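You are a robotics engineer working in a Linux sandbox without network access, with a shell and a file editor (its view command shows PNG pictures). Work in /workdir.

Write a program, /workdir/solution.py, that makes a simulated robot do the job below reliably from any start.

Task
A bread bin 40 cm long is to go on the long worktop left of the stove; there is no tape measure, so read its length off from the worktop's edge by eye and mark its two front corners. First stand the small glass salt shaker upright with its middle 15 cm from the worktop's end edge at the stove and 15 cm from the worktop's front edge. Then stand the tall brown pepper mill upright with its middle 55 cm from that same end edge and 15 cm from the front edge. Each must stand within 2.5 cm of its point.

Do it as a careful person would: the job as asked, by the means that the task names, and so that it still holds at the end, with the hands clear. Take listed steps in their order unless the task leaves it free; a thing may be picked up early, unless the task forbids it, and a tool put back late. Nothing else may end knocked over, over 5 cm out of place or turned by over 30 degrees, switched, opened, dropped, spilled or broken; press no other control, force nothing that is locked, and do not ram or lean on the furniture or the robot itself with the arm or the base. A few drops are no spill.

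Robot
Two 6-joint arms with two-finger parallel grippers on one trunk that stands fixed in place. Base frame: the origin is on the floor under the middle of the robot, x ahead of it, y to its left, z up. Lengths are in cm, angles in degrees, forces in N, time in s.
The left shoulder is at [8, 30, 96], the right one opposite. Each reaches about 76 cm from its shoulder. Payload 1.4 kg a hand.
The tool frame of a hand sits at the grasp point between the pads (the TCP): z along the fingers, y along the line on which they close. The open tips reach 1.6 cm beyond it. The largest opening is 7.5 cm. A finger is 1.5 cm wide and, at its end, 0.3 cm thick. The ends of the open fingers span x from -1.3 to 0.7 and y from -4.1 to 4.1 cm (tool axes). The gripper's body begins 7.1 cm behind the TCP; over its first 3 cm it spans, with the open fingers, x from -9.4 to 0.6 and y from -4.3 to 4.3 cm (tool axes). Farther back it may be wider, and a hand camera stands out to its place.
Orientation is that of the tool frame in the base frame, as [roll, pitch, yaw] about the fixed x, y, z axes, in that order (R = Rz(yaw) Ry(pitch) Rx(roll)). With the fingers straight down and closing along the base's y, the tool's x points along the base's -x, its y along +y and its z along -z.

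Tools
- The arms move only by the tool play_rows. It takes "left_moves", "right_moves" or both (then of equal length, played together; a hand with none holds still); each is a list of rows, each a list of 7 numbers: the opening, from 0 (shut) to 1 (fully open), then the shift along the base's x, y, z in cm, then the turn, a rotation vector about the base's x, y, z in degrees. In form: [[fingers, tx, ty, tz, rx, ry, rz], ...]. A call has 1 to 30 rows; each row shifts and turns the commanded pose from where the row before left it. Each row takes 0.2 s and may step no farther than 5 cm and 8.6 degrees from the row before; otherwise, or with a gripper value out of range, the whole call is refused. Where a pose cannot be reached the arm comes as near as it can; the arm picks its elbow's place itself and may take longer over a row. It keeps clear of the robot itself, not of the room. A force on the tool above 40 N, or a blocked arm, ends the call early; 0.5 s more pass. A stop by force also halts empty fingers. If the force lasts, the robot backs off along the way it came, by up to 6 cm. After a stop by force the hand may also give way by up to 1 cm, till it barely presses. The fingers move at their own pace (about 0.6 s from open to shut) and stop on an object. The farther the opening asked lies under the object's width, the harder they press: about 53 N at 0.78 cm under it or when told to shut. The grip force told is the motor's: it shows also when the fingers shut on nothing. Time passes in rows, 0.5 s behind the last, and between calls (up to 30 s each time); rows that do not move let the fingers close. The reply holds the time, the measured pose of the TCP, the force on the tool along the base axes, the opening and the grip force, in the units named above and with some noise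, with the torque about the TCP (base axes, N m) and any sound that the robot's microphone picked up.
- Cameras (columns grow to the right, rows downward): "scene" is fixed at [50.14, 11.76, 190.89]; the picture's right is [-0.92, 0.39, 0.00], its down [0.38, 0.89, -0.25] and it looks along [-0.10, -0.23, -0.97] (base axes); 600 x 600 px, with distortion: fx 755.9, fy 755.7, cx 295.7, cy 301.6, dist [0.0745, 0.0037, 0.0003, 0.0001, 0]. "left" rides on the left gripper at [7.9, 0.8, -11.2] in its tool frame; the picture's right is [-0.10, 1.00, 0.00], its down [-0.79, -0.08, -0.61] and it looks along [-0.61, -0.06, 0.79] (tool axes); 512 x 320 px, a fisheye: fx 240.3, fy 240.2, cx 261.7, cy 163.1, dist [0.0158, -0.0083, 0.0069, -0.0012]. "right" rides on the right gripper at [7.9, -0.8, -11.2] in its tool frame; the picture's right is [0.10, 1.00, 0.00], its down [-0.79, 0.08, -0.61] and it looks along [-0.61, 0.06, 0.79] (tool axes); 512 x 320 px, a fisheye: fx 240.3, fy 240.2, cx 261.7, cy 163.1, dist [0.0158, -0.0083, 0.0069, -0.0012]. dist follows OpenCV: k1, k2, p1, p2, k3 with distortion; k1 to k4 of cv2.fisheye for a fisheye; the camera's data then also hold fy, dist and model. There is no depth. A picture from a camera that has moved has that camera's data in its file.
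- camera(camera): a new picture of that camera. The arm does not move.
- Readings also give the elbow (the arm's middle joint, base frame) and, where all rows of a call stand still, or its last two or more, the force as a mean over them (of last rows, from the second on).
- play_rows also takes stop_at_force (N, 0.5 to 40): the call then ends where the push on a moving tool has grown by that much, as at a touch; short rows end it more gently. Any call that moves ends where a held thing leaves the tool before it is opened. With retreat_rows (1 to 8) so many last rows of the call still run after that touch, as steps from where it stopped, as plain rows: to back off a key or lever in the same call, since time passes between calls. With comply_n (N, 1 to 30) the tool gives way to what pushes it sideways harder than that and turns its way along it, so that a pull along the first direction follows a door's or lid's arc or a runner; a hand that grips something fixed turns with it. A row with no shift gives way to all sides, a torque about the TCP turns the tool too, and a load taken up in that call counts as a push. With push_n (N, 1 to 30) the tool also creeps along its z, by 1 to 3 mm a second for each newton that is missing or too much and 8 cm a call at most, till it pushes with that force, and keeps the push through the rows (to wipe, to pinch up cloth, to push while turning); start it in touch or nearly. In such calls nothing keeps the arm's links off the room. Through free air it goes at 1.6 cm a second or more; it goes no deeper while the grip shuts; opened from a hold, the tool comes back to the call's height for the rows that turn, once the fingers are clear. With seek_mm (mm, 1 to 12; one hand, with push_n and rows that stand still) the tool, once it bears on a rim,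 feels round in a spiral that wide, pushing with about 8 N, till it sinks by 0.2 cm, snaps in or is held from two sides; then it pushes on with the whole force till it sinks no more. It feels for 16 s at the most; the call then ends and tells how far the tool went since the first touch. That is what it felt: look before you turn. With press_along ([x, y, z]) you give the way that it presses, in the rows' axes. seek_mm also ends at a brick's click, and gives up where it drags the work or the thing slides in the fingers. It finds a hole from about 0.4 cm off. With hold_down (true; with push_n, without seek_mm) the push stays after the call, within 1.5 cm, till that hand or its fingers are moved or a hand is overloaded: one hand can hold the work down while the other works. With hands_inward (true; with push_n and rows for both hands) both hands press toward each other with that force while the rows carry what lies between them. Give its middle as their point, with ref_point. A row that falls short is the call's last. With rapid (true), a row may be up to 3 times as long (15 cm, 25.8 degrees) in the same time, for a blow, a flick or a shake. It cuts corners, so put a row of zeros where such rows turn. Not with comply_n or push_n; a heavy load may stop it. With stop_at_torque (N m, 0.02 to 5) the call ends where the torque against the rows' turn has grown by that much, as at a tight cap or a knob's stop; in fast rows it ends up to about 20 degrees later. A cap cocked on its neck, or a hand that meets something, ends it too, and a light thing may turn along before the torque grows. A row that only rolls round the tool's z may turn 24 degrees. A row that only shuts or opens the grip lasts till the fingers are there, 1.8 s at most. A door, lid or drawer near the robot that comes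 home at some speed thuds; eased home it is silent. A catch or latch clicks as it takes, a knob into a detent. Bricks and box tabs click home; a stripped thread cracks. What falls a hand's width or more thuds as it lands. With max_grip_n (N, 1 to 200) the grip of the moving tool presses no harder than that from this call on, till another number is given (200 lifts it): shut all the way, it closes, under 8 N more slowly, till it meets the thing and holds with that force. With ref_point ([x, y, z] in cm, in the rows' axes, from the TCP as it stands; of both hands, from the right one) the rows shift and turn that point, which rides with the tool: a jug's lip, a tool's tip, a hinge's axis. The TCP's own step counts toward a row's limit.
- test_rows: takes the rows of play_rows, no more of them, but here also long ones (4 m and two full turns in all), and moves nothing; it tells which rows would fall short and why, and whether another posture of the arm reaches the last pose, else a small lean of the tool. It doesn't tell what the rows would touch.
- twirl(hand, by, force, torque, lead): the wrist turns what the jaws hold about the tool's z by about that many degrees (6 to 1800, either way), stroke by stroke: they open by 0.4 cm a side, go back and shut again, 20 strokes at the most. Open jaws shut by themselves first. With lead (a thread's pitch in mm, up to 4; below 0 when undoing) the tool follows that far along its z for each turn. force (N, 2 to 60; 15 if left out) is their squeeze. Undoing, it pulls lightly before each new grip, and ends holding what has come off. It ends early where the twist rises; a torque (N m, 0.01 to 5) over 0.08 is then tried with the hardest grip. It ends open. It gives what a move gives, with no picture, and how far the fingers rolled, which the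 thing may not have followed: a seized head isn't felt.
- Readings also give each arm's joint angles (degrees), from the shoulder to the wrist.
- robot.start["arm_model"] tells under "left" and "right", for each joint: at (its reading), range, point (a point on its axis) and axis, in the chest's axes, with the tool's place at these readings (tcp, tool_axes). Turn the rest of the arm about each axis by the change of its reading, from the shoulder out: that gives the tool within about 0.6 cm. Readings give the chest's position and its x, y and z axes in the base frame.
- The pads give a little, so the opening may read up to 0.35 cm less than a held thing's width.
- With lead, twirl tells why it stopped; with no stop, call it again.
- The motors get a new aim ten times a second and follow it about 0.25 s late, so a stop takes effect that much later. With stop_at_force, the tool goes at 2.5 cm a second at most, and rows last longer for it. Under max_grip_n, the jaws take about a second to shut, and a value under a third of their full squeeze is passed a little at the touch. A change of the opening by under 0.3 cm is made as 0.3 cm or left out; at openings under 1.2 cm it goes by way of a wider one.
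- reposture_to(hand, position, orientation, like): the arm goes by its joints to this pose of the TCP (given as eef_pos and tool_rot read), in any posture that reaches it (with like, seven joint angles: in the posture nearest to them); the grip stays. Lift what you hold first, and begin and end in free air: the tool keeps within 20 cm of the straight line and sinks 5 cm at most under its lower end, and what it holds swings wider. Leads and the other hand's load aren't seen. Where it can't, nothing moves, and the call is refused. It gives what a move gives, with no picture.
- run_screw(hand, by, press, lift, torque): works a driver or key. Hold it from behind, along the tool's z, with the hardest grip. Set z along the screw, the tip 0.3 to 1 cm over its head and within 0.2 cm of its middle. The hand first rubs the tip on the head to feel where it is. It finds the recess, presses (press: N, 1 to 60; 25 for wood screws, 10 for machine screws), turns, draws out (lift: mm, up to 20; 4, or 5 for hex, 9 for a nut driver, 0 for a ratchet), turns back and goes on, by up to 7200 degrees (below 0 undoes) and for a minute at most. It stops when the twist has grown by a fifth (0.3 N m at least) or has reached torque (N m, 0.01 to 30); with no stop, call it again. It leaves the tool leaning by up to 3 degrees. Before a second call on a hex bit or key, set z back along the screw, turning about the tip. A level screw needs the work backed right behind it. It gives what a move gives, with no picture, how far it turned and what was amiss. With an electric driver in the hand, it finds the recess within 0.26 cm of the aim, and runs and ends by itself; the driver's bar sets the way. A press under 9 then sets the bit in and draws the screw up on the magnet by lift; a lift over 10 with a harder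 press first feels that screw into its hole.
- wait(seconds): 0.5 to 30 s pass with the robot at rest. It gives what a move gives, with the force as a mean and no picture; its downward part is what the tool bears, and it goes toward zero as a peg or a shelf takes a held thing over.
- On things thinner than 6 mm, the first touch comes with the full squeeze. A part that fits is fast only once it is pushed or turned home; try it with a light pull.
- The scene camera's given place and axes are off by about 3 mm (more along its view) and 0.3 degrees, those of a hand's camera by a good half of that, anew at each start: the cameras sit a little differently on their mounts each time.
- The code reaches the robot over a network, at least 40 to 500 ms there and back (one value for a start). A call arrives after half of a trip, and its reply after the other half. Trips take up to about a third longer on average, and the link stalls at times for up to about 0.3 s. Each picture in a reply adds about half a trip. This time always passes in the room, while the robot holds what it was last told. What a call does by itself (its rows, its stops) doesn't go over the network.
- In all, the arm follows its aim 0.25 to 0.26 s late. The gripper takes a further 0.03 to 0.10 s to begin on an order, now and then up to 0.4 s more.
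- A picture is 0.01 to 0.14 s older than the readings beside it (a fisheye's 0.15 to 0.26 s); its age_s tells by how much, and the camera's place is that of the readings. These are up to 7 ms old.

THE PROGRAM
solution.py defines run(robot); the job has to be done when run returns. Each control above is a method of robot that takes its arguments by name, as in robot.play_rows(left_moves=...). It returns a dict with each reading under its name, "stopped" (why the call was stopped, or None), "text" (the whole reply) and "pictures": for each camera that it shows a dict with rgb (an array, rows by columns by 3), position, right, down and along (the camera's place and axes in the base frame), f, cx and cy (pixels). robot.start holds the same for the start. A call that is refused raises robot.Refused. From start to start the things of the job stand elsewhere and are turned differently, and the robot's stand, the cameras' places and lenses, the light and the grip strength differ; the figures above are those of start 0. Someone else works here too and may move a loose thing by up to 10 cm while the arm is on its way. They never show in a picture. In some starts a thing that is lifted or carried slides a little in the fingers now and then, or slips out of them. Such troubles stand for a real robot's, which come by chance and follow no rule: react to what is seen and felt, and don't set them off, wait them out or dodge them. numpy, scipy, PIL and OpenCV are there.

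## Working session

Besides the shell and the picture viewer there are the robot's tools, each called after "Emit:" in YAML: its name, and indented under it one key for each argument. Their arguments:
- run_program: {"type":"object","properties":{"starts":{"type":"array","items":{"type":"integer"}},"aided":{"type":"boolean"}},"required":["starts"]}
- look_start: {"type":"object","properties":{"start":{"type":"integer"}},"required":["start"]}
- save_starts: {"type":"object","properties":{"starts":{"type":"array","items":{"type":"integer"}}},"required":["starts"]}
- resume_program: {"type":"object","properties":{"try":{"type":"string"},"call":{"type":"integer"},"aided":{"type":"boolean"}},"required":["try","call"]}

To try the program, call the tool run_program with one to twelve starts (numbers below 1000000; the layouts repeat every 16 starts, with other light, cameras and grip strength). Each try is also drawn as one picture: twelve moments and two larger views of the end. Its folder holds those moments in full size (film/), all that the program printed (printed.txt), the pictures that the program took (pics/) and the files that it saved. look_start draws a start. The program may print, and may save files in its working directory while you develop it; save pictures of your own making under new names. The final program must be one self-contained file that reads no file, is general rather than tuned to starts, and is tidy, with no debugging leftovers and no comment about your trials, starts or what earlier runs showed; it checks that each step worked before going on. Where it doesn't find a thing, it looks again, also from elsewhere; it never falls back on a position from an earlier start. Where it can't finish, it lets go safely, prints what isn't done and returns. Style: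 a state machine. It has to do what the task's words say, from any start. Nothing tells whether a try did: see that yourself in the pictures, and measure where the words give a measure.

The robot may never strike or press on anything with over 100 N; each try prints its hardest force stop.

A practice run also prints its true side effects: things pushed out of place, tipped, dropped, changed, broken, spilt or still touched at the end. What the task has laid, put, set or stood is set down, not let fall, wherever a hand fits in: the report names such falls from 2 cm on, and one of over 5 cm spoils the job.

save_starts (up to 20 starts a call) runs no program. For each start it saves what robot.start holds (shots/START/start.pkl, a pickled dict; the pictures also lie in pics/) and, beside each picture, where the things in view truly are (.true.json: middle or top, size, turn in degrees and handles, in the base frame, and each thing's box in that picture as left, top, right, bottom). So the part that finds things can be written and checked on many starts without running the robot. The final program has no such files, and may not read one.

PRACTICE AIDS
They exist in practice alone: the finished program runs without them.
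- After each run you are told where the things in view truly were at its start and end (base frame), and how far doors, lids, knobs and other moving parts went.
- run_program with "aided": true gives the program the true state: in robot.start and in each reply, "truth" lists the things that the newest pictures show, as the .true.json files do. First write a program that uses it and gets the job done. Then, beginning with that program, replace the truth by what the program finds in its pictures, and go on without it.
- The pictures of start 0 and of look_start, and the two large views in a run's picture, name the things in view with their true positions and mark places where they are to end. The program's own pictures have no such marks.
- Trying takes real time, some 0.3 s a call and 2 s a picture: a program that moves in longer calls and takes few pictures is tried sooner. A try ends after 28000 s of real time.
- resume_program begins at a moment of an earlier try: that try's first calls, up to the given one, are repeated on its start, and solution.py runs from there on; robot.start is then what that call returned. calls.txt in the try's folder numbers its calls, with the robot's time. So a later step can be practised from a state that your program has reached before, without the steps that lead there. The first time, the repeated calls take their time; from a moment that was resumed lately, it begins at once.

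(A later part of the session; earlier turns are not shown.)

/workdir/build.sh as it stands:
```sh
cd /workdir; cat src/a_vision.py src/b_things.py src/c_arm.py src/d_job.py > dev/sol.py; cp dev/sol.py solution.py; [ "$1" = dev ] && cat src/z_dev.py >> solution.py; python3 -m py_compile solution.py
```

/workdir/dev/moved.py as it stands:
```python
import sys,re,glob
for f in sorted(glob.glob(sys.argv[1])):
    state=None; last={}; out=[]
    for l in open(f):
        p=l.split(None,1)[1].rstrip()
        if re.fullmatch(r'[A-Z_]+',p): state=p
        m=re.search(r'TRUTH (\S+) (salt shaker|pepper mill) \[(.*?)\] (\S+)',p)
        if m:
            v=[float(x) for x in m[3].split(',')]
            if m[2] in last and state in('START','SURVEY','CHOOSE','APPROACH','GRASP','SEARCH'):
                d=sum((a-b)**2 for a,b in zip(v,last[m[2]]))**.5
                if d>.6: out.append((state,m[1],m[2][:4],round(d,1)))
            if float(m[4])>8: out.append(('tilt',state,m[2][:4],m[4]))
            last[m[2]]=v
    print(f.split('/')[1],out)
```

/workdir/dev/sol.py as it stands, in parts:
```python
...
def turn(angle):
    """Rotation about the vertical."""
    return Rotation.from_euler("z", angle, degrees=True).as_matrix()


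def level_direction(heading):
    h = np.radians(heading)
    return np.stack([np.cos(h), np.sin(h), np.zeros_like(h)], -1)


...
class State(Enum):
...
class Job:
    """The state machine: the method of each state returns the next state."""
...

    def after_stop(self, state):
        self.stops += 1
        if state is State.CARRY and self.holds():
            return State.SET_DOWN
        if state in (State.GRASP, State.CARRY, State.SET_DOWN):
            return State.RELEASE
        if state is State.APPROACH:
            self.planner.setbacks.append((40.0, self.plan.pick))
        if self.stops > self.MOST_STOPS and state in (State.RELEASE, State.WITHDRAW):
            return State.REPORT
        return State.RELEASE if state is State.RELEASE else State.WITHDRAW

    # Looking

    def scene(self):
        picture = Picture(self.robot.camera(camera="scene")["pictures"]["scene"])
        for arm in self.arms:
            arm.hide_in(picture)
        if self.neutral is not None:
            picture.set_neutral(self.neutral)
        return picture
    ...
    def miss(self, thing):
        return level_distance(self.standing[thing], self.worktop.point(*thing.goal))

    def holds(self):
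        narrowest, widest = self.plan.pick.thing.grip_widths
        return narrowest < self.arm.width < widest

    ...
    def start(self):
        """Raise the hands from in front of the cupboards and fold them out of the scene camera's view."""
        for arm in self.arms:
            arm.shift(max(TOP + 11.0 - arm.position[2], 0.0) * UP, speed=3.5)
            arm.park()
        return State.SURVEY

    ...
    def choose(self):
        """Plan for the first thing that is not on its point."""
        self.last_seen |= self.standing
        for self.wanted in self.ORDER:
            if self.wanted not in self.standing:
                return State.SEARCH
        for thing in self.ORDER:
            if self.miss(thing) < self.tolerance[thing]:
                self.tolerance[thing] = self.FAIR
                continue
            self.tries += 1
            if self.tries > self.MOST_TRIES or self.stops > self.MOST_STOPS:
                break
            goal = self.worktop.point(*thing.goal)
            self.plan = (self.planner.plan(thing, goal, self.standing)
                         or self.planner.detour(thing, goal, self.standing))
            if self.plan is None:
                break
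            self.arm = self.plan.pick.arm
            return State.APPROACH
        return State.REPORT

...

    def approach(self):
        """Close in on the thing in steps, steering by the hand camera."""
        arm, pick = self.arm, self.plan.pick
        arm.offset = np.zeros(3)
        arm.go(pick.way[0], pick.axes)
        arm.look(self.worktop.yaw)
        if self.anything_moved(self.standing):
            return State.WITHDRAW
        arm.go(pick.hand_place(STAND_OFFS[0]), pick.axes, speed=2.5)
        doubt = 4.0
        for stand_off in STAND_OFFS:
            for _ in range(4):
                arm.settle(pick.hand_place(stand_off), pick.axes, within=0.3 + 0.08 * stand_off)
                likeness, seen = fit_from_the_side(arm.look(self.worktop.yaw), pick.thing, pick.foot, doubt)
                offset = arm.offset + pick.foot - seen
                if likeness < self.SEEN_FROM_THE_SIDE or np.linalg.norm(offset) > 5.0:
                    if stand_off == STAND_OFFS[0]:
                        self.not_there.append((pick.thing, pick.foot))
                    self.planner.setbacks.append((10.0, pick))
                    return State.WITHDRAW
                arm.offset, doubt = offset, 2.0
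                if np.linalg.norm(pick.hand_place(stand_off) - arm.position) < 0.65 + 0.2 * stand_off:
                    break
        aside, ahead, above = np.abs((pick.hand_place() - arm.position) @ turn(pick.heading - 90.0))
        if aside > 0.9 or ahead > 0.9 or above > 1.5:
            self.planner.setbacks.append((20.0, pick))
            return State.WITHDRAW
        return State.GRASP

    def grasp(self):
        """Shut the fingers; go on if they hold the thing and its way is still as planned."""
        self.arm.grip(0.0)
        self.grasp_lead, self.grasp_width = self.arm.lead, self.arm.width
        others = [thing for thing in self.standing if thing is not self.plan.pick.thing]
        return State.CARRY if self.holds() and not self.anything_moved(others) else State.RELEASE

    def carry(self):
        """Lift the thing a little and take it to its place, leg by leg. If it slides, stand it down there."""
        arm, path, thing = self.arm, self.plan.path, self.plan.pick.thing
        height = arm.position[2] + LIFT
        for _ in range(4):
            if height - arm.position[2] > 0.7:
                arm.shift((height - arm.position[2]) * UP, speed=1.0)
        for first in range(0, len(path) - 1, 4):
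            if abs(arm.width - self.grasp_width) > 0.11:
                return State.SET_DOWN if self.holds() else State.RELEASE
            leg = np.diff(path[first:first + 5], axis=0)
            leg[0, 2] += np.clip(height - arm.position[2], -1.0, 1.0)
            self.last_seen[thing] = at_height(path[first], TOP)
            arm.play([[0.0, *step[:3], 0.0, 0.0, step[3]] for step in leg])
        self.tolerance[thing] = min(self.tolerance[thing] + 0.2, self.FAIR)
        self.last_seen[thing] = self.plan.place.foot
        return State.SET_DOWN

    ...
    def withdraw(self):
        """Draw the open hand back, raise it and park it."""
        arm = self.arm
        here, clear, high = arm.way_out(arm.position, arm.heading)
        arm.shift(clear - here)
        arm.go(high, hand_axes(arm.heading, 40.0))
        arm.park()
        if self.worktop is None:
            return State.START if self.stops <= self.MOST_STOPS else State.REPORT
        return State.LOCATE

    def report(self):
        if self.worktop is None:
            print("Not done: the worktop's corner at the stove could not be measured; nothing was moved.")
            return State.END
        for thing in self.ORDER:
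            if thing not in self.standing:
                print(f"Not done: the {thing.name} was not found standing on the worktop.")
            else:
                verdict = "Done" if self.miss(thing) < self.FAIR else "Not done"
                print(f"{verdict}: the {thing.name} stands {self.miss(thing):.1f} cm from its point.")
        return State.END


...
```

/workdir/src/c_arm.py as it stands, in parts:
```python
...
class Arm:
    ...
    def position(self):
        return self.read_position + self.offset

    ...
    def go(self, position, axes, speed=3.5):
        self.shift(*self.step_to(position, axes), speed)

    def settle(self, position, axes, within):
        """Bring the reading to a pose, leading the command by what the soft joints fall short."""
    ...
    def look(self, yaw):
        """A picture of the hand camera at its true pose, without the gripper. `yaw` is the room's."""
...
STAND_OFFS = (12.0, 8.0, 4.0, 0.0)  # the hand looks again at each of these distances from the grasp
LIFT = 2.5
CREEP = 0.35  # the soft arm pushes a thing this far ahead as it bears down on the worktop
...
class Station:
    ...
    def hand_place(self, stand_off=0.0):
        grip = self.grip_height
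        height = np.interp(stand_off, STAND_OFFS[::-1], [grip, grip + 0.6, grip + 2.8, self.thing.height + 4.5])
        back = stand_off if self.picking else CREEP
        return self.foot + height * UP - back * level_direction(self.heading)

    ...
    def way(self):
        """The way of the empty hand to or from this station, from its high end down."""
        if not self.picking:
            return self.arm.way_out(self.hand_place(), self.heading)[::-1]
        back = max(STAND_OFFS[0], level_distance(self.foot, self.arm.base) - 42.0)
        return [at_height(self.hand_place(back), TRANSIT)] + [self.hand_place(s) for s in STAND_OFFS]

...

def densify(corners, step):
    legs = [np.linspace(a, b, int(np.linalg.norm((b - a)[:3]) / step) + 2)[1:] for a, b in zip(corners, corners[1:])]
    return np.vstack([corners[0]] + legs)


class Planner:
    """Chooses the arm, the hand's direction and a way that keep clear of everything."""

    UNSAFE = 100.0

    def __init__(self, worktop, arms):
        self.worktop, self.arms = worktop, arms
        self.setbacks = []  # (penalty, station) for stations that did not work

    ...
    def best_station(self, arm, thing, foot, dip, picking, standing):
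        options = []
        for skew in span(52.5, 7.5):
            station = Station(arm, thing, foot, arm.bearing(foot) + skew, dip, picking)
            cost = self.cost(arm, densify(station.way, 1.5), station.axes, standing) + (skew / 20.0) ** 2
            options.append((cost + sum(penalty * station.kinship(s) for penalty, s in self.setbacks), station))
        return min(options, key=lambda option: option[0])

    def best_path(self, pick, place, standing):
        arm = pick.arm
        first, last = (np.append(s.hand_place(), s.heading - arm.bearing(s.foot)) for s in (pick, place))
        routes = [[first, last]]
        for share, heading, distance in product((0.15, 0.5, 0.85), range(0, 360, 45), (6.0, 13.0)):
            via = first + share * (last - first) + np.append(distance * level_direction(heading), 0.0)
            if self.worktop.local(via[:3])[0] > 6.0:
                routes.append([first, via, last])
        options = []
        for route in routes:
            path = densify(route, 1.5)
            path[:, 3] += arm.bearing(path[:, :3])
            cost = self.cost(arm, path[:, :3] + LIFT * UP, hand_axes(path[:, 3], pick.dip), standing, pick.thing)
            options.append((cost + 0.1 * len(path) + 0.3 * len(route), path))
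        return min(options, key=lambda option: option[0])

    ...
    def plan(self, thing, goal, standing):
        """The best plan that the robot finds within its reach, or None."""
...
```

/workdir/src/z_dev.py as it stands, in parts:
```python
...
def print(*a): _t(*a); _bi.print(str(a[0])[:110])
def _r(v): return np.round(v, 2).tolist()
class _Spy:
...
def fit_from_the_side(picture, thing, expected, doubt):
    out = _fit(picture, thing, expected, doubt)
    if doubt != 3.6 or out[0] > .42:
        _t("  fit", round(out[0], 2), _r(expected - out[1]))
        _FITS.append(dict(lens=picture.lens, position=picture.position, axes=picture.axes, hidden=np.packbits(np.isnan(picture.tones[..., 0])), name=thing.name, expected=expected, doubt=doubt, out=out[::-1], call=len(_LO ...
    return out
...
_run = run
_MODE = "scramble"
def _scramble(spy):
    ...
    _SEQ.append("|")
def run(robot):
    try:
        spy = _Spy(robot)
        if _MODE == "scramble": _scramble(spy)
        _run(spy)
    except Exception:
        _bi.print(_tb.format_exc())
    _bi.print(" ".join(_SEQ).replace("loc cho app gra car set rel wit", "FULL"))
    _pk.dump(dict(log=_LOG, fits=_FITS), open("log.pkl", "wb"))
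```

Emit:
run_program:
  starts: [32,33,34,35,36,38,40,42]
  aided: true

```text
start 32: the program ran to its end; ended at 42 s after 35 calls; force stops 0; side effects: pepper mill is still touched; picture: runs/011_start32/film.png
truly, at the start (base frame, cm): salt shaker middle [54.7, -0.2, 95.8], turned 176.0 degrees; worktop top [77.0, 26.6, 91.4], turned -90.0 degrees; pepper mill middle [63.3, 8.3, 100.4], turned -48.0 degrees; back left burner knob middle [40.3, -51.5, 83.8], turned to 0.0 degrees (shut 0.0, open 165.0); front left burner knob middle [40.3, -61.5, 83.8], turned to 0.0 degrees (shut 0.0, open 165.0); burner grate middle [57.2, -60.0, 92.2], turned -90.0 degrees; right base cupboard door middle [45.9, 37.1, 51.5], turned to 0.0 degrees (shut 0.0, open 108.0); frying pan middle [52.9, -69.2, 97.8], turned -118.0 degrees; garlic dish middle [74.5, -30.0, 93.7], turned -90.0 degrees; top drawer middle [70.2, -12.9, 78.5], slid to 0.0 (shut 0.0, open 57.5)
truly, at the end (base frame, cm): salt shaker middle [54.7, -0.2, 95.8], turned 176.0 degrees; worktop top [77.0, 26.6, 91.4], turned -90.0 degrees; pepper mill middle [62.8, 8.6, 102.7], turned -48.0 degrees; chopping board middle [79.7, 16.0, 92.0], turned -87.0 degrees; garlic bulb middle [84.5, 15.0, 95.2], turned -90.0 degrees; lemon middle [81.0, 26.0, 95.4], turned -60.0 degrees; fettuccine nest middle [85.3, -7.5, 93.7], turned 10.0 degrees; chilli dish middle [73.5, -18.0, 93.7], turned -90.0 degrees; fettuccine nest middle [92.3, -3.4, 93.7], turned -40.0 degrees; blue plate middle [90.0, -7.5, 92.2], turned -90.0 degrees; top drawer middle [70.2, -12.9, 78.5], slid to 0.0 (shut 0.0, open 57.5); fettuccine nest middle [92.3, -11.6, 93.7], turned -90.0 degrees; pasta bowl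 middle [102.5, 15.0, 93.6], turned -90.0 degrees; back left burner knob middle [40.3, -51.5, 83.8], turned to 0.0 degrees (shut 0.0, open 165.0); garlic dish middle [74.5, -30.0, 93.7], turned -90.0 degrees; front left burner knob middle [40.3, -61.5, 83.8], turned to 0.0 degrees (shut 0.0, open 165.0)
truly, parts that move: back left burner knob turns from 0 (shut) to 165 (open) degrees: 0 at the start, 0 to 0 on the way, 0 at the end; front left burner knob turns from 0 (shut) to 165 (open) degrees: 0 at the start, 0 to 0 on the way, 0 at the end; right base cupboard door turns from 0 (shut) to 108 (open) degrees: 0 at the start, 0 to 0 on the way, 0 at the end; top drawer slides from 0 (shut) to 575 (open) mm: 0 at the start, 0 to 0 on the way, 0 at the end; second drawer slides from 0 (shut) to 575 (open) mm: 0 at the start, 0 to 0 on the way, 0 at the end
scramble pepper mill [54.67, 5.52] other [54.06, -0.6]
Traceback (most recent call last):
  File "solution.py", line 581, in play
    reply = self.robot.play_rows(**{self.side + "_moves": batch.tolist()})
  File "solution.py", line 1145, in call
    r = f(**kw); s.t = r.get("t", s.t)
Refused: row 1 steps farther than a row can; nothing moved

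The above exception was the direct cause of the following exception:

Traceback (most recent call last):
  File "solution.py", line 1207, in run
    if _MODE == "scramble": _scramble(spy)
                            ~~~~~~~~~^^^^^
  File "solution.py", line 1201, in _scramble
    while state is not State.LOCATE: state = getattr(job, state.name.lower())()
                                             ~~~~~~~~~~~~~~~~~~~~~~~~~~~~~~~~^^
  File "solution.py", line 1168, in g
    out = f(self); a = self.arm
  File "solution.py", line 1076, in carry
    arm.play([[0.0, *step[:3], 0.0, 0.0, step[3]] for step in leg])
    ~~~~~~~~^^^^^^^^^^^^^^^^^^^^^^^^^^^^^^^^^^^^^^^^^^^^^^^^^^^^^^^
  File "solution.py", line 583, in play
    raise Interrupted(self, str(refusal)) from refusal
<run_path>.Interrupted: row 1 steps farther than a row can; nothing moved

sta sur loc app gra car

start 33: the program ran to its end; ended at 187 s after 146 calls; force stops 0; side effects: none; picture: runs/011_start33/film.png
truly, at the start (base frame, cm): salt shaker middle [56.9, -1.8, 95.8], turned 58.0 degrees; worktop top [72.0, 31.6, 91.4], turned -90.0 degrees; pepper mill middle [50.1, 9.8, 100.4], turned 107.0 degrees; back left burner knob middle [35.3, -46.5, 83.8], turned to 0.0 degrees (shut 0.0, open 165.0); front left burner knob middle [35.3, -56.5, 83.8], turned to 0.0 degrees (shut 0.0, open 165.0); burner grate middle [52.2, -55.0, 92.2], turned -90.0 degrees; frying pan middle [47.9, -64.2, 97.8], turned -118.0 degrees; wooden spoon middle [50.2, -68.1, 98.5], turned -123.0 degrees; right base cupboard door middle [40.9, 42.1, 51.5], turned to 0.0 degrees (shut 0.0, open 108.0); oven knob middle [35.3, -76.7, 83.8], turned to 0.0 degrees (shut 0.0, open 265.0); garlic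 dish middle [69.5, -25.0, 93.7], turned -90.0 degrees
truly, at the end (base frame, cm): salt shaker middle [50.2, -22.8, 95.8], turned 38.0 degrees; worktop top [72.0, 31.6, 91.4], turned -90.0 degrees; pepper mill middle [49.8, 16.2, 100.4], turned 115.0 degrees; back left burner knob middle [35.3, -46.5, 83.8], turned to 0.0 degrees (shut 0.0, open 165.0); front left burner knob middle [35.3, -56.5, 83.8], turned to 0.0 degrees (shut 0.0, open 165.0); frying pan middle [47.9, -64.2, 97.8], turned -118.0 degrees; burner grate middle [52.2, -55.0, 92.2], turned -90.0 degrees; wooden spoon middle [50.2, -68.1, 98.5], turned -123.0 degrees
truly, parts that move: back left burner knob turns from 0 (shut) to 165 (open) degrees: 0 at the start, 0 to 0 on the way, 0 at the end; front left burner knob turns from 0 (shut) to 165 (open) degrees: 0 at the start, 0 to 0 on the way, 0 at the end; right base cupboard door turns from 0 (shut) to 108 (open) degrees: 0 at the start, 0 to 0 on the way, 0 at the end; oven knob turns from 0 (shut) to 265 (open) degrees: 0 at the start, 0 to 0 on the way, 0 at the end; top drawer slides from 0 (shut) to 575 (open) mm: 0 at the start, 0 to 0 on the way, 0 at the end; second drawer slides from 0 (shut) to 575 (open) mm: 0 at the start, 0 to 0 on the way, 0 at the end; timer dial turns from 0 (shut) to 355 (open) degrees: 0 at the start, 0 to 0 on the way, 0 at the end
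scramble salt shaker [57.4, 5.95] other [49.9, 9.44]
Done: the salt shaker stands 0.4 cm from its point.
Done: the pepper mill stands 0.3 cm from its point.
sta sur loc app gra car set rel wit | sta sur FULL FULL FULL loc cho rep

start 34: the program ran to its end; ended at 217 s after 146 calls; force stops 0; side effects: none; picture: runs/011_start34/film.png
truly, at the start (base frame, cm): salt shaker middle [46.7, -9.6, 95.8], turned -171.0 degrees; worktop top [72.0, 36.6, 91.4], turned -90.0 degrees; pepper mill middle [46.4, 10.8, 100.4], turned 6.0 degrees; back left burner knob middle [35.3, -41.5, 83.8], turned to 0.0 degrees (shut 0.0, open 165.0); front left burner knob middle [35.3, -51.5, 83.8], turned to 0.0 degrees (shut 0.0, open 165.0); burner grate middle [52.2, -50.0, 92.2], turned -90.0 degrees; frying pan middle [47.9, -59.2, 97.8], turned -118.0 degrees; wooden spoon middle [50.2, -63.1, 98.5], turned -123.0 degrees; oven knob middle [35.3, -71.7, 83.8], turned to 0.0 degrees (shut 0.0, open 265.0); right base cupboard door middle [40.9, 47.1, 51.5], turned to 0.0 degrees (shut 0.0, open 108.0); garlic dish middle [69.5, -20.0, 93.7], turned -90.0 degrees
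truly, at the end (base frame, cm): salt shaker middle [49.6, -17.5, 95.8], turned -165.0 degrees; worktop top [72.0, 36.6, 91.4], turned -90.0 degrees; pepper mill middle [50.0, 21.3, 100.4], turned 21.0 degrees; back left burner knob middle [35.3, -41.5, 83.8], turned to 0.0 degrees (shut 0.0, open 165.0); front left burner knob middle [35.3, -51.5, 83.8], turned to 0.0 degrees (shut 0.0, open 165.0); frying pan middle [47.9, -59.2, 97.8], turned -118.0 degrees; burner grate middle [52.2, -50.0, 92.2], turned -90.0 degrees; wooden spoon middle [50.2, -63.1, 98.5], turned -123.0 degrees
truly, parts that move: back left burner knob turns from 0 (shut) to 165 (open) degrees: 0 at the start, 0 to 0 on the way, 0 at the end; front left burner knob turns from 0 (shut) to 165 (open) degrees: 0 at the start, 0 to 0 on the way, 0 at the end; oven knob turns from 0 (shut) to 265 (open) degrees: 0 at the start, 0 to 0 on the way, 0 at the end; right base cupboard door turns from 0 (shut) to 108 (open) degrees: 0 at the start, 0 to 0 on the way, 0 at the end; top drawer slides from 0 (shut) to 575 (open) mm: 0 at the start, 0 to 0 on the way, 0 at the end; second drawer slides from 0 (shut) to 575 (open) mm: 0 at the start, 0 to 0 on the way, 0 at the end
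scramble salt shaker [46.95, 0.08] other [46.4, 11.07]
Done: the salt shaker stands 1.0 cm from its point.
Done: the pepper mill stands 0.6 cm from its point.
sta sur loc app gra car set rel wit | sta sur FULL FULL FULL loc cho rep

start 35: the program ran to its end; ended at 182 s after 150 calls; force stops 0; side effects: none; picture: runs/011_start35/film.png
truly, at the start (base frame, cm): salt shaker middle [71.3, -9.3, 95.8], turned 0.0 degrees; worktop top [77.0, 26.6, 91.4], turned -90.0 degrees; pepper mill middle [62.8, 14.2, 100.4], turned -40.0 degrees; back left burner knob middle [40.3, -51.5, 83.8], turned to 0.0 degrees (shut 0.0, open 165.0); front left burner knob middle [40.3, -61.5, 83.8], turned to 0.0 degrees (shut 0.0, open 165.0); burner grate middle [57.2, -60.0, 92.2], turned -90.0 degrees; right base cupboard door middle [45.9, 37.1, 51.5], turned to 0.0 degrees (shut 0.0, open 108.0); frying pan middle [52.9, -69.2, 97.8], turned -118.0 degrees; garlic dish middle [74.5, -30.0, 93.7], turned -90.0 degrees; top drawer middle [70.2, -12.9, 78.5], slid to 0.0 (shut 0.0, open 57.5); chilli dish middle [73.5, -18.0, 93.7], turned -90.0 degrees
truly, at the end (base frame, cm): salt shaker middle [54.5, -27.8, 95.8], turned -14.0 degrees; worktop top [77.0, 26.6, 91.4], turned -90.0 degrees; pepper mill middle [55.2, 12.8, 100.4], turned -46.0 degrees; back left burner knob middle [40.3, -51.5, 83.8], turned to 0.0 degrees (shut 0.0, open 165.0)
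truly, parts that move: back left burner knob turns from 0 (shut) to 165 (open) degrees: 0 at the start, 0 to 0 on the way, 0 at the end; front left burner knob turns from 0 (shut) to 165 (open) degrees: 0 at the start, 0 to 0 on the way, 0 at the end; right base cupboard door turns from 0 (shut) to 108 (open) degrees: 0 at the start, 0 to 0 on the way, 0 at the end; top drawer slides from 0 (shut) to 575 (open) mm: 0 at the start, 0 to 0 on the way, 0 at the end; second drawer slides from 0 (shut) to 575 (open) mm: 0 at the start, 0 to 0 on the way, 0 at the end; timer dial turns from 0 (shut) to 355 (open) degrees: 0 at the start, 0 to 0 on the way, 0 at the end
scramble salt shaker [67.09, -2.39] other [63.33, 14.58]
Done: the salt shaker stands 0.4 cm from its point.
Done: the pepper mill stands 0.4 cm from its point.
sta sur loc app gra car set rel wit | sta sur FULL FULL FULL loc cho rep

start 36: the program ran to its end; ended at 252 s after 154 calls; force stops 0; side effects: none; picture: runs/011_start36/film.png
truly, at the start (base frame, cm): salt shaker middle [59.7, 0.8, 95.8], turned 19.0 degrees; worktop top [82.0, 41.7, 91.4], turned -90.0 degrees; pepper mill middle [63.9, 13.1, 100.4], turned 138.0 degrees; back left burner knob middle [45.3, -36.5, 83.8], turned to 0.0 degrees (shut 0.0, open 165.0); front left burner knob middle [45.3, -46.5, 83.8], turned to 0.0 degrees (shut 0.0, open 165.0); burner grate middle [62.2, -45.0, 92.2], turned -90.0 degrees; frying pan middle [57.9, -54.2, 97.8], turned -118.0 degrees; wooden spoon middle [60.2, -58.1, 98.5], turned -123.0 degrees; oven knob middle [45.3, -66.7, 83.8], turned to 0.0 degrees (shut 0.0, open 265.0); garlic dish middle [79.5, -15.0, 93.7], turned -90.0 degrees; right base cupboard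 door middle [50.9, 52.1, 51.5], turned to 0.0 degrees (shut 0.0, open 108.0); chopping board middle [84.7, 31.0, 92.0], turned -87.0 degrees
truly, at the end (base frame, cm): salt shaker middle [59.8, -12.2, 95.8], turned 6.0 degrees; worktop top [82.0, 41.7, 91.4], turned -90.0 degrees; pepper mill middle [60.1, 26.8, 100.4], turned 151.0 degrees; back left burner knob middle [45.3, -36.5, 83.8], turned to 0.0 degrees (shut 0.0, open 165.0); front left burner knob middle [45.3, -46.5, 83.8], turned to 0.0 degrees (shut 0.0, open 165.0)
truly, parts that move: back left burner knob turns from 0 (shut) to 165 (open) degrees: 0 at the start, 0 to 0 on the way, 0 at the end; front left burner knob turns from 0 (shut) to 165 (open) degrees: 0 at the start, 0 to 0 on the way, 0 at the end; oven knob turns from 0 (shut) to 265 (open) degrees: 0 at the start, 0 to 0 on the way, 0 at the end; right base cupboard door turns from 0 (shut) to 108 (open) degrees: 0 at the start, 0 to 0 on the way, 0 at the end; top drawer slides from 0 (shut) to 575 (open) mm: 0 at the start, 0 to 0 on the way, 0 at the end; second drawer slides from 0 (shut) to 575 (open) mm: 0 at the start, 0 to 0 on the way, 0 at the end
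scramble salt shaker [58.78, 7.93] other [64.56, 13.09]
Done: the salt shaker stands 1.1 cm from its point.
Done: the pepper mill stands 0.2 cm from its point.
sta sur loc app gra car set rel wit | sta sur FULL FULL FULL loc cho rep

start 38: the program ran to its end; ended at 142 s after 123 calls; force stops 0; side effects: none; picture: runs/011_start38/film.png
truly, at the start (base frame, cm): salt shaker middle [65.2, 21.0, 95.8], turned -15.0 degrees; worktop top [67.0, 56.6, 91.4], turned -90.0 degrees; pepper mill middle [50.3, 46.8, 100.4], turned -45.0 degrees; oven knob middle [30.3, -51.7, 83.8], turned to 0.0 degrees (shut 0.0, open 265.0); wooden spoon middle [45.2, -43.1, 98.5], turned -123.0 degrees; front left burner knob middle [30.3, -31.5, 83.8], turned to 0.0 degrees (shut 0.0, open 165.0); frying pan middle [42.9, -39.2, 97.8], turned -118.0 degrees; burner grate middle [47.2, -30.0, 92.2], turned -90.0 degrees; front right burner knob middle [30.3, -71.9, 83.8], turned to 0.0 degrees (shut 0.0, open 165.0); back left burner knob middle [30.3, -21.5, 83.8], turned to 0.0 degrees (shut 0.0, open 165.0); burner grate middle [47.2, -73.8, 92.2], turned -90.0 degrees; chilli dish middle [63.5, 12.0, 93.7], turned -90.0 degrees; back right burner knob middle [30.3, -81.9, 83.8], turned to 0.0 degrees (shut 0.0, open 165.0); top drawer middle [60.2, 17.1, 78.5], slid to 0.0 (shut 0.0, open 57.5); chopping board middle [69.7, 46.0, 92.0], turned -87.0 degrees
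truly, at the end (base frame, cm): salt shaker middle [45.2, 2.8, 95.8], turned -42.0 degrees; worktop top [67.0, 56.6, 91.4], turned -90.0 degrees; pepper mill middle [45.3, 42.3, 100.4], turned -48.0 degrees; wooden spoon middle [45.2, -43.1, 98.5], turned -123.0 degrees; frying pan middle [42.9, -39.2, 97.8], turned -118.0 degrees; front left burner knob middle [30.3, -31.5, 83.8], turned to 0.0 degrees (shut 0.0, open 165.0); burner grate middle [47.2, -30.0, 92.2], turned -90.0 degrees; oven knob middle [30.3, -51.7, 83.8], turned to 0.0 degrees (shut 0.0, open 265.0); back left burner knob middle [30.3, -21.5, 83.8], turned to 0.0 degrees (shut 0.0, open 165.0)
truly, parts that move: oven knob turns from 0 (shut) to 265 (open) degrees: 0 at the start, 0 to 0 on the way, 0 at the end; front left burner knob turns from 0 (shut) to 165 (open) degrees: 0 at the start, 0 to 0 on the way, 0 at the end; front right burner knob turns from 0 (shut) to 165 (open) degrees: 0 at the start, 0 to 0 on the way, 0 at the end; back left burner knob turns from 0 (shut) to 165 (open) degrees: 0 at the start, 0 to 0 on the way, 0 at the end; back right burner knob turns from 0 (shut) to 165 (open) degrees: 0 at the start, 0 to 0 on the way, 0 at the end; top drawer slides from 0 (shut) to 575 (open) mm: 0 at the start, 0 to 0 on the way, 0 at the end; timer dial turns from 0 (shut) to 355 (open) degrees: 0 at the start, 0 to 0 on the way, 0 at the end
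scramble pepper mill [55.29, 44.89] other [65.26, 21.2]
Done: the salt shaker stands 0.8 cm from its point.
Done: the pepper mill stands 0.1 cm from its point.
sta sur loc app gra car set rel wit | sta sur FULL FULL loc cho rep

start 40: the program ran to its end; ended at 207 s after 128 calls; force stops 0; side effects: none; picture: runs/011_start40/film.png
truly, at the start (base frame, cm): salt shaker middle [58.8, -7.6, 95.8], turned 150.0 degrees; worktop top [82.0, 31.6, 91.4], turned -90.0 degrees; pepper mill middle [60.4, 9.1, 100.4], turned -53.0 degrees; back left burner knob middle [45.3, -46.5, 83.8], turned to 0.0 degrees (shut 0.0, open 165.0); front left burner knob middle [45.3, -56.5, 83.8], turned to 0.0 degrees (shut 0.0, open 165.0); burner grate middle [62.2, -55.0, 92.2], turned -90.0 degrees; frying pan middle [57.9, -64.2, 97.8], turned -118.0 degrees; garlic dish middle [79.5, -25.0, 93.7], turned -90.0 degrees; right base cupboard door middle [50.9, 42.1, 51.5], turned to 0.0 degrees (shut 0.0, open 108.0); chilli dish middle [78.5, -13.0, 93.7], turned -90.0 degrees; wooden spoon middle [60.2, -68.1, 98.5], turned -123.0 degrees; top drawer middle [75.2, -7.9, 78.5], slid to 0.0 (shut 0.0, open 57.5); chopping board middle [84.7, 21.0, 92.0], turned -87.0 degrees
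truly, at the end (base frame, cm): salt shaker middle [59.9, -22.3, 95.8], turned 97.0 degrees; worktop top [82.0, 31.6, 91.4], turned -90.0 degrees; pepper mill middle [59.6, 16.7, 100.4], turned -81.0 degrees; back left burner knob middle [45.3, -46.5, 83.8], turned to 0.0 degrees (shut 0.0, open 165.0); front left burner knob middle [45.3, -56.5, 83.8], turned to 0.0 degrees (shut 0.0, open 165.0)
truly, parts that move: back left burner knob turns from 0 (shut) to 165 (open) degrees: 0 at the start, 0 to 0 on the way, 0 at the end; front left burner knob turns from 0 (shut) to 165 (open) degrees: 0 at the start, 0 to 0 on the way, 0 at the end; right base cupboard door turns from 0 (shut) to 108 (open) degrees: 0 at the start, 0 to 0 on the way, 0 at the end; top drawer slides from 0 (shut) to 575 (open) mm: 0 at the start, 0 to 0 on the way, 0 at the end; second drawer slides from 0 (shut) to 575 (open) mm: 0 at the start, 0 to 0 on the way, 0 at the end
scramble pepper mill [59.26, -0.89] other [58.7, -7.62]
Done: the salt shaker stands 1.1 cm from its point.
Done: the pepper mill stands 0.4 cm from its point.
sta sur loc app gra car set rel wit | sta sur FULL FULL loc cho rep

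start 42: the program ran to its end; ended at 161 s after 123 calls; force stops 0; side effects: none; picture: runs/011_start42/film.png
truly, at the start (base frame, cm): salt shaker middle [53.7, -1.9, 95.8], turned 159.0 degrees; worktop top [72.0, 41.6, 91.4], turned -90.0 degrees; pepper mill middle [53.4, 13.4, 100.4], turned 107.0 degrees; back left burner knob middle [35.3, -36.5, 83.8], turned to 0.0 degrees (shut 0.0, open 165.0); front left burner knob middle [35.3, -46.5, 83.8], turned to 0.0 degrees (shut 0.0, open 165.0); burner grate middle [52.2, -45.0, 92.2], turned -90.0 degrees; frying pan middle [47.9, -54.2, 97.8], turned -118.0 degrees; oven knob middle [35.3, -66.7, 83.8], turned to 0.0 degrees (shut 0.0, open 265.0); wooden spoon middle [50.2, -58.1, 98.5], turned -123.0 degrees; right base cupboard door middle [40.9, 52.1, 51.5], turned to 0.0 degrees (shut 0.0, open 108.0)
truly, at the end (base frame, cm): salt shaker middle [49.7, -12.8, 95.8], turned 136.0 degrees; worktop top [72.0, 41.6, 91.4], turned -90.0 degrees; pepper mill middle [50.0, 26.7, 100.4], turned 129.0 degrees; back left burner knob middle [35.3, -36.5, 83.8], turned to 0.0 degrees (shut 0.0, open 165.0); front left burner knob middle [35.3, -46.5, 83.8], turned to 0.0 degrees (shut 0.0, open 165.0); frying pan middle [47.9, -54.2, 97.8], turned -118.0 degrees; wooden spoon middle [50.2, -58.1, 98.5], turned -123.0 degrees; burner grate middle [52.2, -45.0, 92.2], turned -90.0 degrees; oven knob middle [35.3, -66.7, 83.8], turned to 0.0 degrees (shut 0.0, open 265.0)
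truly, parts that move: back left burner knob turns from 0 (shut) to 165 (open) degrees: 0 at the start, 0 to 0 on the way, 0 at the end; front left burner knob turns from 0 (shut) to 165 (open) degrees: 0 at the start, 0 to 0 on the way, 0 at the end; oven knob turns from 0 (shut) to 265 (open) degrees: 0 at the start, 0 to 0 on the way, 0 at the end; right base cupboard door turns from 0 (shut) to 108 (open) degrees: 0 at the start, 0 to 0 on the way, 0 at the end; top drawer slides from 0 (shut) to 575 (open) mm: 0 at the start, 0 to 0 on the way, 0 at the end; second drawer slides from 0 (shut) to 575 (open) mm: 0 at the start, 0 to 0 on the way, 0 at the end
scramble pepper mill [57.56, 5.08] other [52.98, -1.08]
Done: the salt shaker stands 0.7 cm from its point.
Done: the pepper mill stands 0.7 cm from its point.
sta sur loc app gra car set rel wit | sta sur FULL FULL loc cho rep
```

```bash
cd /workdir && for s in 33 34 35 36 40; do echo "== $s"; grep -E "off \{|plan|TEXT" runs/011_start$s/trace.txt | cut -c1-130; done; python3 dev/moved.py 'runs/011_*/trace.txt' | grep -v '\[\]'
```

```text
== 33
51   off {'pepper mill': [0.23, -6.8], 'salt shaker': [8.57, 28.83]}
51   plan salt shaker right [32.0, 56.34, 8.12, 24.82, 22.0] [49.74, -23.76, 91.4]
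89   off {'pepper mill': [0.23, -6.8], 'salt shaker': [-0.01, 0.4]}
89   plan pepper mill left [33.0, -25.11, -17.5, 3.62, 6.0] [49.67, 16.24, 91.4]
116   off {'pepper mill': [0.02, -1.76], 'salt shaker': [-0.02, 0.38]}
116   plan pepper mill left [33.0, -19.57, -17.5, 3.22, 3.0] [49.67, 16.24, 91.4]
146   off {'pepper mill': [-0.11, -0.32], 'salt shaker': [-0.01, 0.38]}
== 34
51   off {'pepper mill': [-3.75, -11.13], 'salt shaker': [-2.54, 17.47]}
51   plan salt shaker right [38.0, 35.68, 15.55, 4.44, 13.0] [49.88, -17.8, 91.4]
80   off {'pepper mill': [-3.76, -11.13], 'salt shaker': [-2.51, 17.4]}
80   plan salt shaker right [38.0, 35.6, 15.55, 4.44, 13.0] [49.88, -17.8, 91.4]
114   off {'pepper mill': [-3.75, -11.13], 'salt shaker': [-0.64, 0.73]}
114   plan pepper mill left [33.0, -25.12, -10.02, 3.73, 9.0] [50.16, 22.2, 91.4]
146   off {'pepper mill': [-0.11, -0.6], 'salt shaker': [-0.63, 0.75]}
== 35
51   off {'pepper mill': [7.65, 1.83], 'salt shaker': [12.33, 24.42]}
51   plan salt shaker right [24.0, 23.73, 3.17, 11.47, 20.0] [55.46, -27.24, 91.4]
87   off {'pepper mill': [7.65, 1.82], 'salt shaker': [-0.23, 0.3]}
87   plan pepper mill left [33.0, -15.08, -19.17, 4.27, 7.0] [55.67, 12.76, 91.4]
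116   off {'pepper mill': [3.21, 1.01], 'salt shaker': [-0.23, 0.3]}
116   plan pepper mill left [33.0, -17.09, -19.17, 3.77, 4.0] [55.67, 12.76, 91.4]
150   off {'pepper mill': [0.14, 0.37], 'salt shaker': [-0.22, 0.28]}
== 36
1    TEXT 1.8 ['left hand out of reach, approached as far as the arm can: row 5 (row 5: joint 4 at its end (1 is at the shoulder);
3    TEXT 6.5 ['right hand out of reach, approached as far as the arm can: row 5 (row 5: joint 4 at its end (1 is at the shoulder)
51   off {'pepper mill': [3.87, -13.65], 'salt shaker': [-0.81, 21.22]}
51   plan salt shaker right [32.0, 42.73, 17.05, 14.49, 16.0] [60.55, -13.26, 91.4]
79   off {'pepper mill': [3.87, -13.65], 'salt shaker': [-0.77, 21.19]}
79   plan salt shaker right [32.0, 42.68, 17.05, 15.1, 16.0] [60.55, -13.26, 91.4]
116   off {'pepper mill': [3.88, -13.65], 'salt shaker': [-0.59, 0.98]}
116   plan pepper mill left [33.0, -16.12, -3.42, 4.75, 11.0] [60.69, 26.74, 91.4]
154   off {'pepper mill': [0.1, 0.19], 'salt shaker': [-0.6, 0.96]}
== 40
1    TEXT 1.8 ['left hand out of reach, approached as far as the arm can: row 5 (row 5: joint 4 at its end (1 is at the shoulder);
3    TEXT 6.5 ['right hand out of reach, approached as far as the arm can: row 5 (row 5: joint 4 at its end (1 is at the shoulder)
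44    TEXT 72.8 ['left hand out of reach, approached as far as the arm can: row 5 (row 5: joint 4 at its end (1 is at the shoulder
56   off {'pepper mill': [-1.42, -17.88], 'salt shaker': [-1.42, 15.75]}
56   plan salt shaker right [24.0, 60.52, 7.0, 45.75, 12.0] [60.16, -23.36, 91.4]
91   off {'pepper mill': [-1.41, -17.87], 'salt shaker': [-0.56, 0.94]}
91   plan pepper mill left [33.0, -30.58, -13.82, 4.97, 13.0] [60.23, 16.64, 91.4]
128   off {'pepper mill': [-0.26, -0.35], 'salt shaker': [-0.55, 0.93]}
```

```bash
cd /workdir && awk '$1>=89 && $1<=116' runs/011_start33/trace.txt | grep -vE "above|fit" | cut -c1-110; echo; awk '$1>=60 && $1<=74' runs/011_start34/trace.txt | grep -vE "above|fit" | cut -c1-110;  echo; awk '$1>=60 && $1<=74' runs/011_start36/trace.txt | grep -vE "above|fit" | cut -c1-110; awk '$1>=40 && $1<=50' runs/011_start40/trace.txt | grep -vE "above|fit" | cut -c1-250
```

```text
89   off {'pepper mill': [0.23, -6.8], 'salt shaker': [-0.01, 0.4]}
89   plan pepper mill left [33.0, -25.11, -17.5, 3.62, 6.0] [49.67, 16.24, 91.4]
89 APPROACH
101   width 7.5 lead [0.23, -0.34, 0.04] miss [-0.34, 0.11, -0.08] offset [-1.06, 0.12, -0.01] twist [1.05, -0
101 GRASP
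103   width 4.57 lead [0.19, -0.35, 0.03] miss [-0.3, 0.12, -0.07] offset [-1.06, 0.12, -0.01] twist [1.05, -0
103 CARRY
104    TRUTH 133.0 pepper mill [49.8, 9.8, 101.6] 2
105    TRUTH 134.2 pepper mill [49.8, 9.8, 102.7] 2
106    TRUTH 135.6 pepper mill [50.0, 14.3, 100.5] 1
107    TRUTH 136.5 pepper mill [50.1, 14.9, 100.5] 3
107   width 4.57 lead [-0.24, 0.66, -0.54] miss [0.13, -0.89, 3.47] offset [-1.06, 0.12, -0.01] twist [1.05, -
107 SET_DOWN
109    TRUTH 138.6 pepper mill [49.9, 15.2, 100.5] 2
109   width 4.56 lead [-0.21, 0.5, -0.26] miss [0.1, -0.73, 3.49] offset [-1.06, 0.12, -0.01] twist [1.05, -0.
109 RELEASE
110    TRUTH 141.0 pepper mill [49.9, 14.8, 100.4] 0
110 WITHDRAW
113 LOCATE
114 CHOOSE
116   off {'pepper mill': [0.02, -1.76], 'salt shaker': [-0.02, 0.38]}
116   plan pepper mill left [33.0, -19.57, -17.5, 3.22, 3.0] [49.67, 16.24, 91.4]
116 APPROACH

64   width 7.5 lead [-0.1, 0.04, -0.5] miss [0.19, 0.09, -0.01] offset [0.27, -0.31, -1.48] twist [0.34, 3.44,
64 GRASP
66   width 3.66 lead [0.09, 0.1, -0.3] miss [-0.0, 0.03, -0.21] offset [0.27, -0.31, -1.48] twist [0.34, 3.44,
66 CARRY
67    TRUTH 97.4 salt shaker [47.3, -1.1, 96.7] 3
68    TRUTH 99.0 salt shaker [46.9, -1.4, 95.8] 1
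68   width 3.19 lead [0.15, 0.35, 1.32] miss [-2.26, 17.35, 2.23] offset [0.27, -0.31, -1.48] twist [0.34, 3.4
68 SET_DOWN
70    TRUTH 101.5 salt shaker [47.3, -1.1, 95.8] 1
71    TRUTH 102.8 salt shaker [47.6, -0.9, 95.9] 2
73   width 3.19 lead [-0.34, -0.19, -0.54] miss [-1.77, 17.89, 2.22] offset [0.27, -0.31, -1.48] twist [0.34, 
73 RELEASE
74 WITHDRAW

63   width 7.5 lead [-0.02, -0.15, -0.69] miss [-0.0, 0.2, 0.15] offset [0.56, -0.52, -1.31] twist [1.15, 2.54
63 GRASP
65   width 3.58 lead [-0.04, -0.15, -0.55] miss [0.02, 0.2, 0.01] offset [0.56, -0.52, -1.31] twist [1.15, 2.5
65 CARRY
66    TRUTH 108.5 salt shaker [58.6, 7.9, 95.8] 0
67    TRUTH 109.8 salt shaker [58.4, 7.8, 96.2] 1
67   width 3.22 lead [0.34, 0.2, 0.75] miss [-0.84, 21.17, 2.06] offset [0.56, -0.52, -1.31] twist [1.15, 2.54
67 SET_DOWN
69    TRUTH 112.6 salt shaker [58.9, 8.1, 95.8] 1
70    TRUTH 113.9 salt shaker [59.2, 8.3, 95.9] 2
72   width 3.22 lead [-0.25, -0.27, -0.71] miss [-0.25, 21.64, 1.67] offset [0.56, -0.52, -1.31] twist [1.15, 
72 RELEASE
73 WITHDRAW
41   width 4.54 lead [0.76, 0.02, 0.4] miss [-0.37, 0.18, 0.12] offset [0.89, -0.17, -2.12] twist [-2.47, 4.13, 3.45]
41 RELEASE
42    TRUTH 68.3 pepper mill [58.6, -0.8, 100.4] 0
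42 WITHDRAW
44    TEXT 72.8 ['left hand out of reach, approached as far as the arm can: row 5 (row 5: joint 4 at its end (1 is at the shoulder); short by 3.4 cm and 6.0 degrees)']
46 START
50 SURVEY
```

```bash
cd /workdir && python3 - <<'E'
p='src/c_arm.py'; s=open(p).read()
old=s[s.index('def densify'):s.index('class Planner')]
s=s.replace(old,'''def densify(corners):
    """Short steps from corner to corner; a corner is x, y, z and, it may be, an angle."""
    step = [1.5, 1.5, 1.5, 4.0][:len(corners[0])]
    legs = [np.linspace(a, b, int(np.linalg.norm((b - a) / step)) + 2)[1:] for a, b in zip(corners, corners[1:])]
    return np.vstack([corners[0]] + legs)


''')
s=s.replace('densify(station.way, 1.5)','densify(station.way)').replace('densify(route, 1.5)','densify(route)')
s=s.replace('LIFT = 2.5','LIFT = 2.0')
open(p,'w').write(s)

p='src/d_job.py'; s=open(p).read()
old=s[s.index('    def after_stop'):s.index('    # Looking')]
s=s.replace(old,'''    def after_stop(self, state):
        """The way on after a move has ended early: stand down what is held, let go, draw back, look again."""
        self.stops += 1
        if state is State.APPROACH:
            self.planner.setbacks.append((40.0, self.plan.pick))
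        if state is State.CARRY and self.holds():
            return State.SET_DOWN
        if state in (State.GRASP, State.CARRY, State.SET_DOWN):
            return State.RELEASE
        if self.stops > self.MOST_STOPS and state in (State.RELEASE, State.WITHDRAW):
            return State.REPORT
        return State.RELEASE if state is State.RELEASE else State.WITHDRAW

''')
old=s[s.index('    def approach'):s.index('    def grasp')]
s=s.replace(old,'''    def approach(self):
        """Close in on the thing in steps; before each step, see that nothing has been moved."""
        arm, pick = self.arm, self.plan.pick
        arm.offset = np.zeros(3)
        arm.go(pick.way[0], pick.axes)
        arm.look(self.worktop.yaw)
        for stand_off in STAND_OFFS:
            if self.anything_moved(self.standing):
                return State.WITHDRAW
            if stand_off == STAND_OFFS[0]:
                arm.go(pick.hand_place(stand_off), pick.axes, speed=2.5)
            if not self.steer(stand_off):
                self.planner.setbacks.append((10.0, pick))
                return State.WITHDRAW
        aside, ahead, above = np.abs((pick.hand_place() - arm.position) @ turn(pick.heading - 90.0))
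        if aside > 0.9 or ahead > 0.9 or above > 1.5:
            self.planner.setbacks.append((20.0, pick))
            return State.WITHDRAW
        return State.GRASP

''')
s=s.replace('''    def holds(self):''','''    def steer(self, stand_off):
        """Bring the hand to a distance from the thing by its camera; False if that does not show the thing."""
        arm, pick = self.arm, self.plan.pick
        for attempt in range(4):
            first_look = stand_off == STAND_OFFS[0] and attempt == 0
            arm.settle(pick.hand_place(stand_off), pick.axes, within=0.3 + 0.08 * stand_off)
            picture = arm.look(self.worktop.yaw)
            likeness, seen = fit_from_the_side(picture, pick.thing, pick.foot, 4.0 if first_look else 2.0)
            offset = arm.offset + pick.foot - seen
            if likeness < self.SEEN_FROM_THE_SIDE or np.linalg.norm(offset) > 5.0:
                if first_look:
                    self.not_there.append((pick.thing, pick.foot))
                return False
            arm.offset = offset
            if np.linalg.norm(pick.hand_place(stand_off) - arm.position) < 0.65 + 0.2 * stand_off:
                break
        return True

    def holds(self):''')
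s=s.replace('''        height = arm.position[2] + LIFT
''','''        del self.standing[thing]
        height = arm.position[2] + LIFT
''')
s=s.replace("range(0, len(path) - 1, 4)","range(0, len(path) - 1, 3)").replace("path[first:first + 5]","path[first:first + 4]")
s=s.replace('''        if self.worktop is None:
            return State.START if self.stops <= self.MOST_STOPS else State.REPORT
        return State.LOCATE
''','''        if self.stops > self.MOST_STOPS:
            return State.REPORT
        return State.START if self.worktop is None else State.LOCATE
''')
s=s.replace("if self.tries > self.MOST_TRIES or self.stops > self.MOST_STOPS:","if self.tries > self.MOST_TRIES:")
s=s.replace("was not found standing on the worktop.","was not seen standing on the worktop.")
open(p,'w').write(s)

p='src/z_dev.py'; s=open(p).read()
s=s.replace('_MODE = "scramble"','_MODE = "fake"')
s=s.replace('''def run(robot):
    try:
        spy = _Spy(robot)
''','''def _fake(spy):
    rng = np.random.default_rng(int(abs(spy.start["left_eef_pos"][0] * 1e4 + spy.start["right_eef_pos"][2] * 100)))
    loc, am = Job.locate, Job.anything_moved
    st = dict(n=0, blind=0); when = rng.integers(2)
    def locate(self):
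        out = loc(self); st["blind"] = 0
        if st["n"] == when and len(self.standing) == 2:
            t = next(t for t in Job.ORDER if self.miss(t) > 2)
            d = rng.uniform(2, 9) * level_direction(rng.uniform(0, 360))
            self.standing[t] = self.standing[t] + d; st["blind"] = int(rng.choice([1, 1, 9]))
            _bi.print("fake", t.name, _r(d), st["blind"])
        st["n"] += 1
        return out
    def anything_moved(self, things):
        st["blind"] -= 1
        return st["blind"] < 0 and am(self, things)
    Job.locate, Job.anything_moved = locate, anything_moved
def run(robot):
    try:
        spy = _Spy(robot)
        if _MODE == "fake": _fake(spy)
''')
open(p,'w').write(s)
E
sh build.sh dev; awk 'length>120' dev/sol.py | wc -l
```

```text
1
```

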